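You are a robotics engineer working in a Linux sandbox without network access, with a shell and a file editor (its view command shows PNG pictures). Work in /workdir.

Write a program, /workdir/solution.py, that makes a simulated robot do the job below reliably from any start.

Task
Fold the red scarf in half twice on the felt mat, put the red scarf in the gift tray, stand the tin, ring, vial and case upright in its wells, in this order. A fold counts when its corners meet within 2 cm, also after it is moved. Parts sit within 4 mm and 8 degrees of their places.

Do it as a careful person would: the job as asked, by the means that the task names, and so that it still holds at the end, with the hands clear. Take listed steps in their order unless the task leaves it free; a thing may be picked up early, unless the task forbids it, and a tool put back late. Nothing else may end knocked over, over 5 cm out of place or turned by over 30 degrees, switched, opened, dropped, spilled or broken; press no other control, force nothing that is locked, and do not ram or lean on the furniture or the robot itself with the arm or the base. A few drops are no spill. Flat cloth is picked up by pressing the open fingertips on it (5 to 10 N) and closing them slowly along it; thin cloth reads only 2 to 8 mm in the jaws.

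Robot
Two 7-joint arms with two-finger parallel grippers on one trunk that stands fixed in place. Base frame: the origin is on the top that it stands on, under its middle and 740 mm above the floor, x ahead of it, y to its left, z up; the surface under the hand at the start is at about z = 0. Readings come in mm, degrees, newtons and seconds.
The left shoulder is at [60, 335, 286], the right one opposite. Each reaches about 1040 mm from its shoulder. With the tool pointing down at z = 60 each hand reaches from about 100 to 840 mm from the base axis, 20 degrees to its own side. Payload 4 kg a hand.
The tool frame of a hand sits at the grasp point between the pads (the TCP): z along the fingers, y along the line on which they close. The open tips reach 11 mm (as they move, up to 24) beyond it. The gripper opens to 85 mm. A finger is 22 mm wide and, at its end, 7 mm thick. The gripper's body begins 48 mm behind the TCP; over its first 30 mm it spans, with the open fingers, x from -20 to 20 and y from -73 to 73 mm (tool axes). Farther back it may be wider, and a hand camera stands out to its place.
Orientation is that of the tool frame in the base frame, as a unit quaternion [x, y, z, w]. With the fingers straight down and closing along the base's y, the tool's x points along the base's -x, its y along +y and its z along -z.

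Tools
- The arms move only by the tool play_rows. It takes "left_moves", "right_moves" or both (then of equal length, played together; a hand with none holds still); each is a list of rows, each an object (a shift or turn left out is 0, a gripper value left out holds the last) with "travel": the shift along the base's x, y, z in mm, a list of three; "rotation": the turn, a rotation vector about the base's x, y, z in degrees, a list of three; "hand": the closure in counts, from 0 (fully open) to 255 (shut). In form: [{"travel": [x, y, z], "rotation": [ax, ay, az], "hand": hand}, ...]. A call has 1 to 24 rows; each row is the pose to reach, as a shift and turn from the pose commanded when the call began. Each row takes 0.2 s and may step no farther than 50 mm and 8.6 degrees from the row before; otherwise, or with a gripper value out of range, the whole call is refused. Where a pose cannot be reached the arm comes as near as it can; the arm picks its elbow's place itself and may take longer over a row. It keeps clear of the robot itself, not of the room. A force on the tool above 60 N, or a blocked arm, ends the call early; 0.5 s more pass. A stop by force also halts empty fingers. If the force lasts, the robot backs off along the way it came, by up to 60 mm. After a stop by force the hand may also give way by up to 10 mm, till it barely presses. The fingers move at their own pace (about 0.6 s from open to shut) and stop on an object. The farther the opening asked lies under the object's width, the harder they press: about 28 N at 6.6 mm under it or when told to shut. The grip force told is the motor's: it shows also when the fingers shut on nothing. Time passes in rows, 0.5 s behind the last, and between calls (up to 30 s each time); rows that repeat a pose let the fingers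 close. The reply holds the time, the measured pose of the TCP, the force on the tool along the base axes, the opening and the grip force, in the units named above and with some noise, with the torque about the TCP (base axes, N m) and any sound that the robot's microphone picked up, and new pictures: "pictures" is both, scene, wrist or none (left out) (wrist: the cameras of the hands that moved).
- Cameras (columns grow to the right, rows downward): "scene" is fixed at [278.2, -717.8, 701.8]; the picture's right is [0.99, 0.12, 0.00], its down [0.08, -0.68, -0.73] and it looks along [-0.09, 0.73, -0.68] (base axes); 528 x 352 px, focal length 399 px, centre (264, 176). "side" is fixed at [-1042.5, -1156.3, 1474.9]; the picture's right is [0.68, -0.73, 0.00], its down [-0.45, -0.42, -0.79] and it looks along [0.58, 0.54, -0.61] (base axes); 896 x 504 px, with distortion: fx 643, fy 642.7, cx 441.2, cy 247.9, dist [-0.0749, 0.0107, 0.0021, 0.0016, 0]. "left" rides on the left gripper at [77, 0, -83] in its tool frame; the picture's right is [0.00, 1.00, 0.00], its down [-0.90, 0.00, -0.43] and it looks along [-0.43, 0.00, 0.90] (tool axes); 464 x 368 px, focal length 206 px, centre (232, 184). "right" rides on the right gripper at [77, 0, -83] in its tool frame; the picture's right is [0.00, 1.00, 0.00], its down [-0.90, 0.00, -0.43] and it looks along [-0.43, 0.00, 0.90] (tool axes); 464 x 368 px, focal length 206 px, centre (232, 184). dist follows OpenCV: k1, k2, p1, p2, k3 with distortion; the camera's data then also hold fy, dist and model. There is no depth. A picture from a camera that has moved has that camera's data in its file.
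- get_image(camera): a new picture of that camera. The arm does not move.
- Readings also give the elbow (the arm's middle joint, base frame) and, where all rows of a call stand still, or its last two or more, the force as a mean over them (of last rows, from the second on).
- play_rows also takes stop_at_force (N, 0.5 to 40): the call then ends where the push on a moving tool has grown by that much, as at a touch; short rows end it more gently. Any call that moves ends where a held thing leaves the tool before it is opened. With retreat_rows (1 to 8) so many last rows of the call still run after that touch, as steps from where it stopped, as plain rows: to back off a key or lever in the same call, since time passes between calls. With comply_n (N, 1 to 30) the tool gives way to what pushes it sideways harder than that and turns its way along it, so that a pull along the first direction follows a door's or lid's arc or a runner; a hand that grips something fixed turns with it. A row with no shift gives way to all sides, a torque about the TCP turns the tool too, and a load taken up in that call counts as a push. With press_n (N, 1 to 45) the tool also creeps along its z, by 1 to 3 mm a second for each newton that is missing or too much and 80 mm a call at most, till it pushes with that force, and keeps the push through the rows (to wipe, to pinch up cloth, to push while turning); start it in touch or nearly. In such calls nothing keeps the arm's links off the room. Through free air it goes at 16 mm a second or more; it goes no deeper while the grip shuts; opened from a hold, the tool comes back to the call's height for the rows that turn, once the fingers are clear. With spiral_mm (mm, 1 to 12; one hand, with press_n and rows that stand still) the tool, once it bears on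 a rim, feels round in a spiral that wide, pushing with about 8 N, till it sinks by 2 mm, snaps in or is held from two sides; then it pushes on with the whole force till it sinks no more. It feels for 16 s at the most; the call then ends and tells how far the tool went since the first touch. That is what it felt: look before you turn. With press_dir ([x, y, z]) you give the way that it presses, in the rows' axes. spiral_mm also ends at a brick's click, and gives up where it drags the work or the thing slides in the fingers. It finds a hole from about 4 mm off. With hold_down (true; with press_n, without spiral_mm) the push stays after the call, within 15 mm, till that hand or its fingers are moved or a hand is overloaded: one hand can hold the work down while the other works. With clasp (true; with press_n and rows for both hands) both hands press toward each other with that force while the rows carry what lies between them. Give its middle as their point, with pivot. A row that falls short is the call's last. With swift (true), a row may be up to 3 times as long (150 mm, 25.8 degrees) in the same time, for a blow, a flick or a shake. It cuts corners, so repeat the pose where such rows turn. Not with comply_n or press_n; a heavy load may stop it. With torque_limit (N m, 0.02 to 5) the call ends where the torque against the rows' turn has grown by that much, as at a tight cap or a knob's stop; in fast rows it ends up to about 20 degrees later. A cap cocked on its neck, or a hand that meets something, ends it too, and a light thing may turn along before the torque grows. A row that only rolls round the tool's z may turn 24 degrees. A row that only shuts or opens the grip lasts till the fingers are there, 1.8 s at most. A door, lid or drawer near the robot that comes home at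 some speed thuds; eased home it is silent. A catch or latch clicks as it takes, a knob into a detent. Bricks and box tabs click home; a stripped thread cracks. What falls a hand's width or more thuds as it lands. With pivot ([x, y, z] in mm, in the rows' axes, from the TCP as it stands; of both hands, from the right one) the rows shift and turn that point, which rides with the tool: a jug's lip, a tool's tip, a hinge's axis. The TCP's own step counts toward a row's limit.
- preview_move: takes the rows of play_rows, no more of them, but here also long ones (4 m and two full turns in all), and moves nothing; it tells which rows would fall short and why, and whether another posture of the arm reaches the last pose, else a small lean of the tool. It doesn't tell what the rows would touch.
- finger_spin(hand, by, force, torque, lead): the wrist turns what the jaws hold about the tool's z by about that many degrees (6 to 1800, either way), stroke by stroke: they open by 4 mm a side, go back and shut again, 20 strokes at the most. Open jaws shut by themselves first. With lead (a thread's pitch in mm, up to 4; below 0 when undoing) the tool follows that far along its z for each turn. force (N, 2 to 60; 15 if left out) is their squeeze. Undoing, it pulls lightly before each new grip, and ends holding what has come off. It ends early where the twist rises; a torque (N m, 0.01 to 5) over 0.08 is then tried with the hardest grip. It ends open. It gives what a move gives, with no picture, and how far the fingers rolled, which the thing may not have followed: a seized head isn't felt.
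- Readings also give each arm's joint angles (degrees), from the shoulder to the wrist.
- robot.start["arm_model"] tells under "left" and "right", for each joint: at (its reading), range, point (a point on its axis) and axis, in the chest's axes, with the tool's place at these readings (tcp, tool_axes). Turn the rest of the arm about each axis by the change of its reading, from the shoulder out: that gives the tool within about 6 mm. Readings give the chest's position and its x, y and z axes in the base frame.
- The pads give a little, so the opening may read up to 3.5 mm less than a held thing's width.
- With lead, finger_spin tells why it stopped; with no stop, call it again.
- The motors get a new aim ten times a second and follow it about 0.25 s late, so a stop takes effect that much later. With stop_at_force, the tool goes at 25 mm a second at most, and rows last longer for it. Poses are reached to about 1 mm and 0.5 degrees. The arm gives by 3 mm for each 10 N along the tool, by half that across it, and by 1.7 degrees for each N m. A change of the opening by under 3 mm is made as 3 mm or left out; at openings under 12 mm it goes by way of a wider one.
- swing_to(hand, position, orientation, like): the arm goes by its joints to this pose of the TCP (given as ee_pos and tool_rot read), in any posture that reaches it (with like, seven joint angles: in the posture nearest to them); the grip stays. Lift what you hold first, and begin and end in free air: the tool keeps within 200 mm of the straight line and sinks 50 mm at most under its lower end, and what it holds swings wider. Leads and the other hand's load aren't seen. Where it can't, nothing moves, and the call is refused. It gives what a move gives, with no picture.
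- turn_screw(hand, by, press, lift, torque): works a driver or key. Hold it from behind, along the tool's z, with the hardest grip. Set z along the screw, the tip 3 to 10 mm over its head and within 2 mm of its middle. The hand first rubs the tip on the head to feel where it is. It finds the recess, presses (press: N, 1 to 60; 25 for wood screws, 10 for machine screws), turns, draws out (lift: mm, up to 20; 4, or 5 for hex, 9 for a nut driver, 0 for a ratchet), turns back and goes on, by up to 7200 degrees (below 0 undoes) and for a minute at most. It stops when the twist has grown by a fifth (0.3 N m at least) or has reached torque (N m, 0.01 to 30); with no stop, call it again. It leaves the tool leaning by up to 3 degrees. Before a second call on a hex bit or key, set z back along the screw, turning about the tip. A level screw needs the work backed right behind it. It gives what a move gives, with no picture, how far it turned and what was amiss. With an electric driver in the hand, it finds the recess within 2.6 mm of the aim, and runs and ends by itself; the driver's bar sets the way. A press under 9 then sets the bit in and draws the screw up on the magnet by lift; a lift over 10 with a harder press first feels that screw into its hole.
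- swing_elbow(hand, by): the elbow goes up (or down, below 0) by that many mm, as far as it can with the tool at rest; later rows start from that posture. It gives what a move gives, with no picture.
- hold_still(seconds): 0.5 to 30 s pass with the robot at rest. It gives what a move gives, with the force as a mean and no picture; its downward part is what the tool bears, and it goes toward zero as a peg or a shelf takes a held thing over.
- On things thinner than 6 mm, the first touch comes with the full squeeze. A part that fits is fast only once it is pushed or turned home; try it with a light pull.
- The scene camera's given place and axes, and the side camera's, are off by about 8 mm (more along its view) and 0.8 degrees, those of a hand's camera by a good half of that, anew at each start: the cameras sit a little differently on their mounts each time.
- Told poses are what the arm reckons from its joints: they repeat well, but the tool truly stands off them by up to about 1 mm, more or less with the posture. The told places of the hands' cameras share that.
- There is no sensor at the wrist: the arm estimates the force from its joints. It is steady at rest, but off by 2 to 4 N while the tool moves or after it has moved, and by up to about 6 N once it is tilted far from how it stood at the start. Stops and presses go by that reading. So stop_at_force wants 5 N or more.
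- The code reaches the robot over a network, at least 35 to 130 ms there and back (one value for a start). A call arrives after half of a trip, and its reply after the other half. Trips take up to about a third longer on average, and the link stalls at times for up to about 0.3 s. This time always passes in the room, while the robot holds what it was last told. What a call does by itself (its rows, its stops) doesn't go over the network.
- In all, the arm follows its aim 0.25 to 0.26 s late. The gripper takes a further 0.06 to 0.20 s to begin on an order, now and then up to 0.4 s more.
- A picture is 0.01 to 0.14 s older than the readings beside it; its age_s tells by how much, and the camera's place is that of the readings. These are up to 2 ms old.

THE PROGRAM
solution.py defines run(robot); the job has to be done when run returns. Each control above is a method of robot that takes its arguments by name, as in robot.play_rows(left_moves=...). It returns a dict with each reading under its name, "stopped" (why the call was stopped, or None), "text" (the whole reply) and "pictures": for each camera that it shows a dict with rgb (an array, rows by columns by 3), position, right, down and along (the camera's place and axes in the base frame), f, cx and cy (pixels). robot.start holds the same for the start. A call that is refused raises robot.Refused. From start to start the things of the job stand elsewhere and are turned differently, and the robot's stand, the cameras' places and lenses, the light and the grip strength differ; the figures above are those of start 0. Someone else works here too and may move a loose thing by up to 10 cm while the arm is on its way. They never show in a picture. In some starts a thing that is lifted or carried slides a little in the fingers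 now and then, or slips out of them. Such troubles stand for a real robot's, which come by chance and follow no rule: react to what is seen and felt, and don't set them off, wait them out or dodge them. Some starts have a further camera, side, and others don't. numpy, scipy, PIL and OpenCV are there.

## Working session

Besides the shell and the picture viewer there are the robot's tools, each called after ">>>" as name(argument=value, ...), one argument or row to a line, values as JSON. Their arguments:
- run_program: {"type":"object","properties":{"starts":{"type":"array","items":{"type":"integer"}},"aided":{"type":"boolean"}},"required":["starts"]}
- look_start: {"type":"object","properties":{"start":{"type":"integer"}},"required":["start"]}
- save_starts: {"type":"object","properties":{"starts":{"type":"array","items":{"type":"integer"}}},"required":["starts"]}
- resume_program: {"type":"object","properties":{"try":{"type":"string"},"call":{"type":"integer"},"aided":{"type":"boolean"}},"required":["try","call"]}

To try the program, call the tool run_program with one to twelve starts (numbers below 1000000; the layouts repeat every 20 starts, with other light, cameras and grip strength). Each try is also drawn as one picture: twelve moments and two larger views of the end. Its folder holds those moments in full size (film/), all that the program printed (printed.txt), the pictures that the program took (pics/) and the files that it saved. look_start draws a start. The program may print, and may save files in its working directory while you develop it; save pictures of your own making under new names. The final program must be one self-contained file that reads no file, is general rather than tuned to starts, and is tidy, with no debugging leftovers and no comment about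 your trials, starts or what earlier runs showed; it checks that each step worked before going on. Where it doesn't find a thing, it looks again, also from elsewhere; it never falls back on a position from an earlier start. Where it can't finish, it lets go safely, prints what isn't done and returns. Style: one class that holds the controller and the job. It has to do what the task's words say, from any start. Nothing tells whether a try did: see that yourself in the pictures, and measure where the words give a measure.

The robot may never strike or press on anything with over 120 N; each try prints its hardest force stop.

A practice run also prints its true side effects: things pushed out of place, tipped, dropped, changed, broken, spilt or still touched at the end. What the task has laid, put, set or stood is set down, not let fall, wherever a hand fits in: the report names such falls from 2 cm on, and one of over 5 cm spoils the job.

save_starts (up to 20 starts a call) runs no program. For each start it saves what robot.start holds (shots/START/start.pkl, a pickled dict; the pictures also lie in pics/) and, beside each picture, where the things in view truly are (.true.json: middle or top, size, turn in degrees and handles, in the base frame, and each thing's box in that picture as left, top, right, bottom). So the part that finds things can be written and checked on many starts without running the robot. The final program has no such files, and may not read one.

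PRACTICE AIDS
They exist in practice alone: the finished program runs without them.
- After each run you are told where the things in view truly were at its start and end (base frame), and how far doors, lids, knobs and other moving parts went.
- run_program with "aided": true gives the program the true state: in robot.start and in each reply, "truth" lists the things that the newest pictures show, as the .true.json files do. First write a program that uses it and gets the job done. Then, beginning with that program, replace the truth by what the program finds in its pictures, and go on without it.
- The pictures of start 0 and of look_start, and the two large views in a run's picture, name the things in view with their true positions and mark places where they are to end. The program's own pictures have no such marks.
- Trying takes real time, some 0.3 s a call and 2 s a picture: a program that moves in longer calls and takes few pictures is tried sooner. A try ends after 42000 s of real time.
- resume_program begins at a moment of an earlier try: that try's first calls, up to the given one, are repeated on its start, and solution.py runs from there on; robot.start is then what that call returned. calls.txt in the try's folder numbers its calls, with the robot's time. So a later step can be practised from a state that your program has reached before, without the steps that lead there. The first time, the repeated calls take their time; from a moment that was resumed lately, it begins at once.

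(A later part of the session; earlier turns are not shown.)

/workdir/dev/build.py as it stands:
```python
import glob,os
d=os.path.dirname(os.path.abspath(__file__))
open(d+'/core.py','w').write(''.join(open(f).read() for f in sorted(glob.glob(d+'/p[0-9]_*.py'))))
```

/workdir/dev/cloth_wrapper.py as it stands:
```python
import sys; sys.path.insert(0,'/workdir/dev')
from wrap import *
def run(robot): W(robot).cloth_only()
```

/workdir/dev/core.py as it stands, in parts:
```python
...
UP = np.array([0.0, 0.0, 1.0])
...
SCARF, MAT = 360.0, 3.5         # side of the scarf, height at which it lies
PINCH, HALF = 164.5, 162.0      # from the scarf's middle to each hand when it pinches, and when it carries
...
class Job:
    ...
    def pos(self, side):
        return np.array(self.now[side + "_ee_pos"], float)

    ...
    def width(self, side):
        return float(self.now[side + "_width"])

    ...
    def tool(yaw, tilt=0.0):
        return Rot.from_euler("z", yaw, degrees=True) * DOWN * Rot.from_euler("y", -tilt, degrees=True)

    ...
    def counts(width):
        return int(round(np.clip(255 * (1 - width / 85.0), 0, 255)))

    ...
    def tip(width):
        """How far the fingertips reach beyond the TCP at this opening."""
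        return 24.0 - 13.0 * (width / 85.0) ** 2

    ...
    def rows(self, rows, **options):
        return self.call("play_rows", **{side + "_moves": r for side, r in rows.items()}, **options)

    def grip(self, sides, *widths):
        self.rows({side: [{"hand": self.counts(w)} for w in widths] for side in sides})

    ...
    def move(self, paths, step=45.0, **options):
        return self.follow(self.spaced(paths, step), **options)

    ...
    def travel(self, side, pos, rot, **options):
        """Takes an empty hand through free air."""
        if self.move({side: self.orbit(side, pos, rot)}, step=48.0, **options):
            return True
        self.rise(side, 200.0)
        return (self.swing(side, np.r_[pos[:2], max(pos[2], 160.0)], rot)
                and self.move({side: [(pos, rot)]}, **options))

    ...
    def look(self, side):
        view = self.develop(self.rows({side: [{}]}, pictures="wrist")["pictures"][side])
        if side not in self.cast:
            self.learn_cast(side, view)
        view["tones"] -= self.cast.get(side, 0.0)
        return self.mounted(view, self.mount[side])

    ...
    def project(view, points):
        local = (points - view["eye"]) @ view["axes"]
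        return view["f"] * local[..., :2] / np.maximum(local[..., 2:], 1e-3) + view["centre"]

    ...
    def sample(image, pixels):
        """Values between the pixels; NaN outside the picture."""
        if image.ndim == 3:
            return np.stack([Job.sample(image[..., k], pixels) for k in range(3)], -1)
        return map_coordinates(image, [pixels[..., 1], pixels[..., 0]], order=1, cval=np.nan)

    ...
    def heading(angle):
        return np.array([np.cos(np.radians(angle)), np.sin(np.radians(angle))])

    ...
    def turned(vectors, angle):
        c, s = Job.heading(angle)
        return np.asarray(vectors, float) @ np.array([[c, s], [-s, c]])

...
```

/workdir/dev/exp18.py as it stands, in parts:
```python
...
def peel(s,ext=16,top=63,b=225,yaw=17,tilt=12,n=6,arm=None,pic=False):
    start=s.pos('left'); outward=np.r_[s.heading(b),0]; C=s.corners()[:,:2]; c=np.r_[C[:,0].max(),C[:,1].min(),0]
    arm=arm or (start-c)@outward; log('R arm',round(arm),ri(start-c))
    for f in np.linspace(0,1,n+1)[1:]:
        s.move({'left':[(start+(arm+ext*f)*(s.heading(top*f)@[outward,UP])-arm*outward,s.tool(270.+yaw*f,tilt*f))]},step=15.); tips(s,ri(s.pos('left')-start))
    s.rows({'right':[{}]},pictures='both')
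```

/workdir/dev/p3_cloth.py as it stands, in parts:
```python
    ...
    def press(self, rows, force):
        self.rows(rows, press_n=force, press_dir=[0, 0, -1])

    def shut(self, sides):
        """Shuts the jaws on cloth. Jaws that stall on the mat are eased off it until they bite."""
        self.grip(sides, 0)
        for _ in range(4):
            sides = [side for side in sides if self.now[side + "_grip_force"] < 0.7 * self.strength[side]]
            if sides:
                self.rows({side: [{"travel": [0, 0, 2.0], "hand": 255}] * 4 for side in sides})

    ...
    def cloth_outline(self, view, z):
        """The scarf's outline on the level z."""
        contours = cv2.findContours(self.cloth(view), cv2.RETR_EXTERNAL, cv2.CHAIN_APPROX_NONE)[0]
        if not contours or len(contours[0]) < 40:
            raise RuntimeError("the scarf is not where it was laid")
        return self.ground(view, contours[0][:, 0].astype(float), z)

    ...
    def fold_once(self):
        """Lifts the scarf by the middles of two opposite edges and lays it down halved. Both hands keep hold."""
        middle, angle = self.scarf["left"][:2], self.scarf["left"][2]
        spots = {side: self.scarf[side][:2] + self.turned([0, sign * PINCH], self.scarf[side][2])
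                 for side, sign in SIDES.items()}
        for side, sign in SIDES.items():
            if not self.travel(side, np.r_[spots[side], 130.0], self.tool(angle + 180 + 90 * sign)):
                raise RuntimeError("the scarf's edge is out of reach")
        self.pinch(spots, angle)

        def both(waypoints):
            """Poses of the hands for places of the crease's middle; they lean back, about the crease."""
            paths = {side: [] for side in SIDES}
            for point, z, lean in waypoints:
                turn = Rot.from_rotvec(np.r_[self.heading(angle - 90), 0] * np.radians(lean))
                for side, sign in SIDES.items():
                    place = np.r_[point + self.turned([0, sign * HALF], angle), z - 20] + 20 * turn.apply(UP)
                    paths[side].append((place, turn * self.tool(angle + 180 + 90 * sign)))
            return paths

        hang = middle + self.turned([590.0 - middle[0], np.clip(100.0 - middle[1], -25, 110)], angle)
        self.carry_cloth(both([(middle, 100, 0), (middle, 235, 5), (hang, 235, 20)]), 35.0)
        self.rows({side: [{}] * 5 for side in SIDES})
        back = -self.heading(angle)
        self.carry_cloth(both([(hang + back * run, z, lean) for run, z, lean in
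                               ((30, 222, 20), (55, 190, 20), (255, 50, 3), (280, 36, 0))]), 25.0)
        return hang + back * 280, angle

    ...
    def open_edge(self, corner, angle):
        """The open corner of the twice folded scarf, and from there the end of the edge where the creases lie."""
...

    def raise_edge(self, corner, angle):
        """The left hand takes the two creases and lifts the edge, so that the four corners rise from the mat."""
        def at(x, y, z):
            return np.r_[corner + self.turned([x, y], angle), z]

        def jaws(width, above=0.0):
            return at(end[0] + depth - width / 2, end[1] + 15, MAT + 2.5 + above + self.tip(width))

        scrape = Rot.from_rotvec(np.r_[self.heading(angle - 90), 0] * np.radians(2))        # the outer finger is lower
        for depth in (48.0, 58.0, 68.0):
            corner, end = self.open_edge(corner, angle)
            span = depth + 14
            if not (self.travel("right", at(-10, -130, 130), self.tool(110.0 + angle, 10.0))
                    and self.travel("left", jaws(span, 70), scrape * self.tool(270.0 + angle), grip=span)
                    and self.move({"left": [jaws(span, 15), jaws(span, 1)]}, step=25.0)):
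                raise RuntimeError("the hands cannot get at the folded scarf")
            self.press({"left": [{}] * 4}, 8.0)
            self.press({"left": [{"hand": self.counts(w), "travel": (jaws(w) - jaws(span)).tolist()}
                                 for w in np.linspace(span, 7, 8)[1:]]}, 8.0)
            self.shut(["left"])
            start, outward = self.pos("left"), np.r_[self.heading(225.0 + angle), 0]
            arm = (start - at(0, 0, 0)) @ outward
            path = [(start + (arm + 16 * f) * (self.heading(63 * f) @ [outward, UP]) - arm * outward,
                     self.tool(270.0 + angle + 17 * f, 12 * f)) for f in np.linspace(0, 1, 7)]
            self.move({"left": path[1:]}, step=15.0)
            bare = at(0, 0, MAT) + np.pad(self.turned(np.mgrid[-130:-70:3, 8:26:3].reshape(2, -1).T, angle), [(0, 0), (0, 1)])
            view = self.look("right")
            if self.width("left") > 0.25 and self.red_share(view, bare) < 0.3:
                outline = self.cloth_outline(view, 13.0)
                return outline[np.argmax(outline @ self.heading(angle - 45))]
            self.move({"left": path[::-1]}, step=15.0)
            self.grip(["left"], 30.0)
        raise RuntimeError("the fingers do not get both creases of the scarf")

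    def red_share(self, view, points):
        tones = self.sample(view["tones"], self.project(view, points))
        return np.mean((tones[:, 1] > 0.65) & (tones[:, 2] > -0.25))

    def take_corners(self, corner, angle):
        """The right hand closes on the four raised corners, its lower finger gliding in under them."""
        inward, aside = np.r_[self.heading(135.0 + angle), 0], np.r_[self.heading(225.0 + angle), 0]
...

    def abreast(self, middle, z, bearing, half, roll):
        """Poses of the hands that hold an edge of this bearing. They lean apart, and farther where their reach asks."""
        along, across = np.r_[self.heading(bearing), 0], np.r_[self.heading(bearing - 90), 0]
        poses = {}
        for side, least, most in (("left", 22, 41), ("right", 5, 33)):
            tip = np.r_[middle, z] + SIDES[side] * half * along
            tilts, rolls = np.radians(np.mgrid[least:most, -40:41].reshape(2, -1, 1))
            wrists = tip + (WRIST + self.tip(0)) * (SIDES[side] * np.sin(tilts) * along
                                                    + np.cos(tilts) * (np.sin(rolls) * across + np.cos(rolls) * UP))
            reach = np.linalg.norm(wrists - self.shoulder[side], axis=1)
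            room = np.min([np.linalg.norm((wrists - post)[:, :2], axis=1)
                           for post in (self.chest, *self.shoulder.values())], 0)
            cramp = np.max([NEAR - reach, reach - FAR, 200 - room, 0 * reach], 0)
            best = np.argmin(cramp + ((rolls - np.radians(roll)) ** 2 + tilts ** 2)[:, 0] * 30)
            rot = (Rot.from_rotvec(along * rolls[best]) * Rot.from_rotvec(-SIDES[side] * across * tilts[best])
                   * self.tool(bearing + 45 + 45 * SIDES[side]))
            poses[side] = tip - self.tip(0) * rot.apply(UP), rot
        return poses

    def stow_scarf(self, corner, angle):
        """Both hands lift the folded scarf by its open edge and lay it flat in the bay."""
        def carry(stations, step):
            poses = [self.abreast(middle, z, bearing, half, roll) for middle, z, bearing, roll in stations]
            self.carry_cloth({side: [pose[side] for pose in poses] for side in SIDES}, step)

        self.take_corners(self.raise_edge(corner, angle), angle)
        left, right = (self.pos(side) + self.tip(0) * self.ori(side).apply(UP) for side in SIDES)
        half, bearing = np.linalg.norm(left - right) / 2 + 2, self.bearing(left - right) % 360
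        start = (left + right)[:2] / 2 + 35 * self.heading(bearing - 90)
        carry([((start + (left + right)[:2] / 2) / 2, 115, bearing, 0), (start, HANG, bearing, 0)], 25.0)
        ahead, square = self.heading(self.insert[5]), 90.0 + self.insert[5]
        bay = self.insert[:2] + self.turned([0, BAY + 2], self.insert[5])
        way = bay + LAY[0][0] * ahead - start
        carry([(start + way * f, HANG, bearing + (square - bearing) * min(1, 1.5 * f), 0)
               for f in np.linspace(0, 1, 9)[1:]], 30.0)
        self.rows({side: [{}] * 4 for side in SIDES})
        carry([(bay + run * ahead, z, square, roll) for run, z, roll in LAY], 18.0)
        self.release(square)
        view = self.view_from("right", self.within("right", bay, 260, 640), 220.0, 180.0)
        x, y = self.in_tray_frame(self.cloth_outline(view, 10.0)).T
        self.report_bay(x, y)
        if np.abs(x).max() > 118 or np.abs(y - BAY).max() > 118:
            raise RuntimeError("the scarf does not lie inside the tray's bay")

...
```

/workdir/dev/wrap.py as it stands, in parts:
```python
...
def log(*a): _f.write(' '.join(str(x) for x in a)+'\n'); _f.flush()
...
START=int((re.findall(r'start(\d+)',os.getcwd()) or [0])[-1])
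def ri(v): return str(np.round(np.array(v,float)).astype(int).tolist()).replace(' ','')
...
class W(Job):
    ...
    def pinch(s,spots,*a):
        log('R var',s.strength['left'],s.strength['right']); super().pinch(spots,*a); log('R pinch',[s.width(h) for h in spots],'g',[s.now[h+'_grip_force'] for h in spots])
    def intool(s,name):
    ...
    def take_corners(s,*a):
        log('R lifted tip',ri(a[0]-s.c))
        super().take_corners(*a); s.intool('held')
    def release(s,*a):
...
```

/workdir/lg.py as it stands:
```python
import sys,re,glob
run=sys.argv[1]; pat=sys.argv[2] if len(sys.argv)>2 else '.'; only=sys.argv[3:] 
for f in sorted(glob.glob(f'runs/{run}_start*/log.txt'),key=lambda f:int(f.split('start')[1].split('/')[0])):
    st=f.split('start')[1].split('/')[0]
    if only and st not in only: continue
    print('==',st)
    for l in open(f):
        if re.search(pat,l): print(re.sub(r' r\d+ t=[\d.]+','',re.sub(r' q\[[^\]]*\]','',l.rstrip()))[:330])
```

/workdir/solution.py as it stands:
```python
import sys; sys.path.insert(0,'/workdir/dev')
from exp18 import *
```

>>> resume_program(
  try="185_start85",
  call=64,
  aided=true,
)

```text
start 85: the program ran to its end; ended at 151 s after 6 calls; force stops 0; side effects: neckerchief is still touched; picture: runs/197_start85/film.png
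truly, at the start (base frame, mm): red scarf middle [400.0, 353.0, 3.0], its own corners [[220.0, 533.0, 3.0], [220.0, 173.0, 3.0], [580.0, 173.0, 3.0], [580.0, 533.0, 3.0]], 100% lying open; felt mat top [460.0, 373.0, 3.0], turned 90.0 degrees; gift tray top [292.0, -37.0, 4.0], turned 90.0 degrees; hair pin tin middle [571.0, -369.0, 13.0], turned -5.0 degrees; wooden scarf ring middle [125.0, -100.0, 13.0], turned -146.0 degrees; glitter vial middle [258.0, -361.0, 21.0], turned -35.0 degrees; brooch case middle [419.0, -350.0, 15.0], turned 14.0 degrees; small wicker basket middle [527.0, -110.0, 20.0], turned -92.0 degrees; gift tray middle [292.0, -77.0, 15.0], turned -90.0 degrees; bare hair stick middle [232.0, -446.0, 22.0], turned -90.0 degrees; bare hair stick middle [232.0, -484.0, 22.0], turned -90.0 degrees; stick rest middle [210.0, -485.0, 11.0], turned -90.0 degrees
truly, at the end (base frame, mm): red scarf middle [389.0, 243.0, 34.0], its own corners [[449.0, 164.0, 5.0], [440.0, 151.0, 7.0], [439.0, 149.0, 8.0], [443.0, 164.0, 6.0]], 16% lying open; felt mat top [460.0, 373.0, 3.0], turned 90.0 degrees; gift tray top [292.0, -37.0, 4.0], turned 90.0 degrees; hair pin tin middle [571.0, -369.0, 13.0], turned -5.0 degrees; wooden scarf ring middle [125.0, -100.0, 13.0], turned -146.0 degrees; glitter vial middle [258.0, -361.0, 21.0], turned -35.0 degrees; brooch case middle [419.0, -350.0, 15.0], turned 14.0 degrees; small wicker basket middle [527.0, -110.0, 20.0], turned -92.0 degrees; gift tray middle [292.0, -77.0, 15.0], turned -90.0 degrees
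```

```bash
cd /workdir && cat > /tmp/variant <<'EOF'
peel(s,ext=11,top=74,n=7,yaw=20,tilt=14)
EOF
```

```text
(no output)
```

>>> resume_program(
  try="185_start85",
  call=62,
  aided=true,
)

```text
start 85: the program ran to its end; ended at 150 s after 9 calls; force stops 0; side effects: neckerchief is still touched; picture: runs/198_start85/film.png
truly, at the start (base frame, mm): red scarf middle [400.0, 353.0, 3.0], its own corners [[220.0, 533.0, 3.0], [220.0, 173.0, 3.0], [580.0, 173.0, 3.0], [580.0, 533.0, 3.0]], 100% lying open; felt mat top [460.0, 373.0, 3.0], turned 90.0 degrees; gift tray top [292.0, -37.0, 4.0], turned 90.0 degrees; hair pin tin middle [571.0, -369.0, 13.0], turned -5.0 degrees; wooden scarf ring middle [125.0, -100.0, 13.0], turned -146.0 degrees; glitter vial middle [258.0, -361.0, 21.0], turned -35.0 degrees; brooch case middle [419.0, -350.0, 15.0], turned 14.0 degrees; small wicker basket middle [527.0, -110.0, 20.0], turned -92.0 degrees; gift tray middle [292.0, -77.0, 15.0], turned -90.0 degrees; bare hair stick middle [232.0, -446.0, 22.0], turned -90.0 degrees; bare hair stick middle [232.0, -484.0, 22.0], turned -90.0 degrees; stick rest middle [210.0, -485.0, 11.0], turned -90.0 degrees
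truly, at the end (base frame, mm): red scarf middle [384.0, 238.0, 37.0], its own corners [[450.0, 149.0, 18.0], [451.0, 151.0, 17.0], [451.0, 146.0, 19.0], [452.0, 153.0, 17.0]], 17% lying open; felt mat top [460.0, 373.0, 3.0], turned 90.0 degrees; gift tray top [292.0, -37.0, 4.0], turned 90.0 degrees; hair pin tin middle [571.0, -369.0, 13.0], turned -5.0 degrees; wooden scarf ring middle [125.0, -100.0, 13.0], turned -146.0 degrees; glitter vial middle [258.0, -361.0, 21.0], turned -35.0 degrees; brooch case middle [419.0, -350.0, 15.0], turned 14.0 degrees; small wicker basket middle [527.0, -110.0, 20.0], turned -92.0 degrees; gift tray middle [292.0, -77.0, 15.0], turned -90.0 degrees
```

>>> resume_program(
  try="185_start86",
  call=61,
  aided=true,
)

```text
start 86: the program ran to its end; ended at 136 s after 9 calls; force stops 0; side effects: neckerchief is still touched; picture: runs/199_start86/film.png
truly, at the start (base frame, mm): red scarf middle [400.0, -47.0, 3.0], its own corners [[220.0, 133.0, 3.0], [220.0, -227.0, 3.0], [580.0, -227.0, 3.0], [580.0, 133.0, 3.0]], 100% lying open; felt mat top [460.0, -27.0, 3.0], turned 90.0 degrees; gift tray top [292.0, -438.0, 4.0], turned 90.0 degrees; hair pin tin middle [269.0, -767.0, 13.0], turned 86.0 degrees; wooden scarf ring middle [412.0, -722.0, 13.0], turned 141.0 degrees; glitter vial middle [91.0, -730.0, 21.0], turned -140.0 degrees; brooch case middle [123.0, -661.0, 15.0], turned 90.0 degrees; bare hair stick middle [232.0, -847.0, 22.0], turned -90.0 degrees; bare hair stick middle [232.0, -885.0, 22.0], turned -90.0 degrees; stick rest middle [210.0, -885.0, 11.0], turned -90.0 degrees; bare hair stick middle [232.0, -923.0, 22.0], turned -90.0 degrees; spacer bead middle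 [160.0, -1030.0, 8.0], turned -90.0 degrees; pearl bead middle [210.0, -1030.0, 11.0], turned -90.0 degrees; pearl bead middle [260.0, -1030.0, 11.0], turned -90.0 degrees; bead tray middle [210.0, -1130.0, 5.0], turned -90.0 degrees; gift tray middle [292.0, -478.0, 15.0], turned -90.0 degrees
truly, at the end (base frame, mm): red scarf middle [395.0, -30.0, 35.0], its own corners [[470.0, -117.0, 14.0], [474.0, -110.0, 5.0], [474.0, -114.0, 11.0], [463.0, -119.0, 17.0]], 18% lying open; felt mat top [460.0, -27.0, 3.0], turned 90.0 degrees; gift tray top [292.0, -438.0, 4.0], turned 90.0 degrees; hair pin tin middle [269.0, -767.0, 13.0], turned 86.0 degrees; wooden scarf ring middle [412.0, -722.0, 13.0], turned 141.0 degrees; glitter vial middle [91.0, -730.0, 21.0], turned -140.0 degrees; brooch case middle [123.0, -661.0, 15.0], turned 90.0 degrees; small wicker basket middle [496.0, -487.0, 20.0], turned -90.0 degrees; gift tray middle [292.0, -478.0, 15.0], turned -90.0 degrees
```

```bash
cd /workdir && for r in 197 198 199; do python3 lg.py $r '^R'; done
```

```text
== 85
R start [[-4,0,4],[2,6,3],[0,0,3],[1,6,4]] max 9 F [-2,0,0]
R [7,6,0][0,0,3] [[1,6,4],[1,6,3],[0,1,4],[4,10,4]] max 10 F [0,1,3]
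R [7,6,0][0,0,3] [[7,11,4],[1,6,4],[0,2,5],[6,13,4]] max 13 F [-2,-1,1]
R [7,6,0][0,0,3] [[7,15,5],[1,6,5],[0,3,5],[4,17,4]] max 15 F [-1,3,2]
R [7,6,0][0,0,3] [[9,17,4],[1,6,5],[0,3,6],[4,18,4]] max 17 F [-2,1,2]
R [7,6,0][0,0,3] [[10,19,5],[1,6,7],[0,4,8],[4,19,6]] max 18 F [-2,1,3]
== 85
R start [[-4,-13,5],[-3,5,4],[0,0,4],[0,-3,4]] max 18 F [-4,0,7]
R arm 71 [-124,23,28]
R [-1,0,11] [[-7,-14,5],[-4,4,4],[-4,-3,4],[-6,-5,4]] max 18 F [0,-1,1]
R [1,1,26] [[-9,-13,5],[-6,2,4],[-5,-4,5],[-8,-5,5]] max 15 F [-1,2,1]
R [5,5,41] [[-13,-14,4],[-8,2,4],[-8,-5,4],[-11,-6,5]] max 17 F [-1,1,2]
R [10,10,52] [[-16,-12,4],[-11,2,3],[-11,-5,4],[-13,-4,4]] max 15 F [0,1,2]
R [16,17,63] [[-18,-9,7],[-12,2,5],[-12,-4,6],[-14,-2,7]] max 13 F [0,0,2]
R [26,24,72] [[-14,-5,12],[-10,2,10],[-11,-4,11],[-11,1,11]] max 8 F [0,3,2]
R [34,35,79] [[-11,0,18],[-10,3,16],[-10,-2,19],[-9,5,17]] max 7 F [-1,2,2]
== 86
R start [[-7,-22,3],[0,4,3],[0,0,4],[-8,-16,3]] max 27 F [-1,-1,6]
R arm 75 [-127,21,28]
R [-1,1,8] [[-8,-22,4],[1,5,3],[1,0,4],[-8,-16,4]] max 28 F [0,1,-2]
R [2,1,28] [[-8,-22,4],[2,4,3],[0,-2,3],[-10,-17,4]] max 28 F [2,-2,0]
R [5,6,42] [[-8,-20,5],[2,3,3],[-1,-2,4],[-12,-16,4]] max 25 F [0,-1,-3]
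R [11,10,55] [[-8,-18,6],[2,3,3],[-1,-2,4],[-13,-16,7]] max 25 F [1,-3,-2]
R [18,18,67] [[-8,-15,10],[2,3,5],[0,-2,7],[-13,-14,11]] max 23 F [1,-2,-2]
R [26,26,75] [[-5,-10,13],[2,3,5],[1,-1,9],[-11,-10,15]] max 21 F [1,-2,-2]
R [37,36,84] [[-2,-4,14],[2,3,5],[3,-1,11],[-9,-6,17]] max 19 F [0,-2,-1]
```

```bash
cd /workdir && python3 - <<'EOF'
p=open('dev/p3_cloth.py').read()
i=p.index('    def raise_edge(self'); j=p.index('    def abreast(')
p=p[:i]+'''    def raise_edge(self, corner, angle):
        """The left hand takes the two creases and lifts the edge, so that the four corners rise from the mat."""
        def at(x, y, z):
            return np.r_[corner + self.turned([x, y], angle), z]

        def jaws(width, above=0.0):
            return at(end[0] + depth - width / 2, end[1] + 15, MAT + 2.5 + above + self.tip(width))

        scrape = Rot.from_rotvec(np.r_[self.heading(angle - 90), 0] * np.radians(2))        # the outer finger is lower
        for depth in (48.0, 58.0, 68.0):
            corner, end = self.open_edge(corner, angle)
            span, lookout = depth + 14, (at(-10, -130, 130), self.tool(110.0 + angle, 10.0))
            if not (self.travel("right", *lookout)
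                    and self.travel("left", jaws(span, 70), scrape * self.tool(270.0 + angle), grip=span)
                    and self.move({"left": [jaws(span, 15), jaws(span, 1)]}, step=25.0)):
                raise RuntimeError("the hands cannot get at the folded scarf")
            self.press({"left": [{}] * 4}, 8.0)
            self.press({"left": [{"hand": self.counts(w), "travel": (jaws(w) - jaws(span)).tolist()}
                                 for w in np.linspace(span, 7, 8)[1:]]}, 8.0)
            self.shut(["left"])
            start, outward = self.pos("left"), np.r_[self.heading(225.0 + angle), 0]
            arm = (start - at(0, 0, 0)) @ outward
            path = [(start + (arm + 13 * f) * (self.heading(72 * f) @ [outward, UP]) - arm * outward,
                     self.tool(270.0 + angle + 20 * f, 14 * f)) for f in np.linspace(0, 1, 8)]
            self.move({"left": path[1:]}, step=15.0)
            bare = np.array([at(x, y, MAT) for x in range(-130, -70, 3) for y in range(8, 26, 3)])
            view = self.look("right")
            if self.width("left") > 0.25 and self.red_share(view, bare) < 0.3:
                return view, lookout
            self.move({"left": path[::-1]}, step=15.0)
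            self.grip(["left"], 30.0)
        raise RuntimeError("the fingers do not get both creases of the scarf")

    def red_share(self, view, points):
        tones = self.sample(view["tones"], self.project(view, points))
        return np.mean((tones[:, 1] > 0.65) & (tones[:, 2] > -0.25))

    def take_corners(self, view, lookout, angle):
        """The right hand closes on the four raised corners, its lower finger gliding in under them."""
        def jaws(width, above=0.0):
            lower = np.r_[corner, MAT + 11 + above] + depth * inward + 0.6 * width * aside
            return lower - lean.apply(aside) * width / 2 - rot.apply(UP) * self.tip(width)

        inward, aside = np.r_[self.heading(135.0 + angle), 0], np.r_[self.heading(225.0 + angle), 0]
        lean = Rot.from_rotvec(np.cross(UP, aside) * np.radians(20))
        rot = lean * self.tool(135.0 + angle, 44.0)
        for depth, least in ((32.0, 1.7), (38.0, 1.0), (42.0, 1.0)):        # fewer than four layers read thinner
            outline = self.cloth_outline(view, 14.0)
            corner = outline[np.argmin(outline @ inward[:2])]
            way = [(jaws(66, 70) - 50 * inward, rot), jaws(66, 25) - 25 * inward, jaws(66)]
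            if not self.move({"right": way}, step=25.0, grip=66.0):
                raise RuntimeError("the right hand cannot get at the scarf's corners")
            self.rows({"right": [{"hand": self.counts(w), "travel": (jaws(w) - jaws(66)).tolist()}
                                 for w in (56, 46, 36, 26, 16, 6, 0)]})
            if self.width("right") > least:
                return
            self.move({"right": [jaws(20)]}, grip=20.0)
            self.move({"right": [jaws(20) - 45 * inward, jaws(20, 70) - 60 * inward, lookout]}, step=25.0)
            self.move({"left": [self.pos("left") - 12 * aside + 8 * UP]}, step=8.0)
            self.grip(["right"], 85.0)
            view = self.look("right")
        raise RuntimeError("the fingers get no hold of the scarf's corners")

'''+p[j:]
p=p.replace("self.take_corners(self.raise_edge(corner, angle), angle)","self.take_corners(*self.raise_edge(corner, angle), angle)")
p=p.replace("paths[side].append((place, turn * self.tool(angle + 180 + 90 * sign)))","paths[side].append((place, turn * self.tool(angle + 180 + 90 * sign + self.TW)))")
p=p.replace("self.scarf[side][:2] + self.turned([0, sign * PINCH], self.scarf[side][2])","self.scarf[side][:2] + self.turned([self.PX * sign, sign * PINCH], self.scarf[side][2])")
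open('dev/p3_cloth.py','w').write(p)
w=open('dev/wrap.py').read()
w=w.replace("        log('R lifted tip',ri(a[0]-s.c))\n","")
w=w.replace("    n=0\n","    n=0\n    TW,PX=[(5,0),(-5,0),(0,2.5)][START%3]\n")
w=w.replace("log('R var',s.strength['left'],s.strength['right'])","log('R var',s.strength['left'],s.strength['right'],s.TW,s.PX)")
open('dev/wrap.py','w').write(w)
EOF
python3 dev/build.py; cp dev/cloth_wrapper.py solution.py
```

```text
(no output)
```

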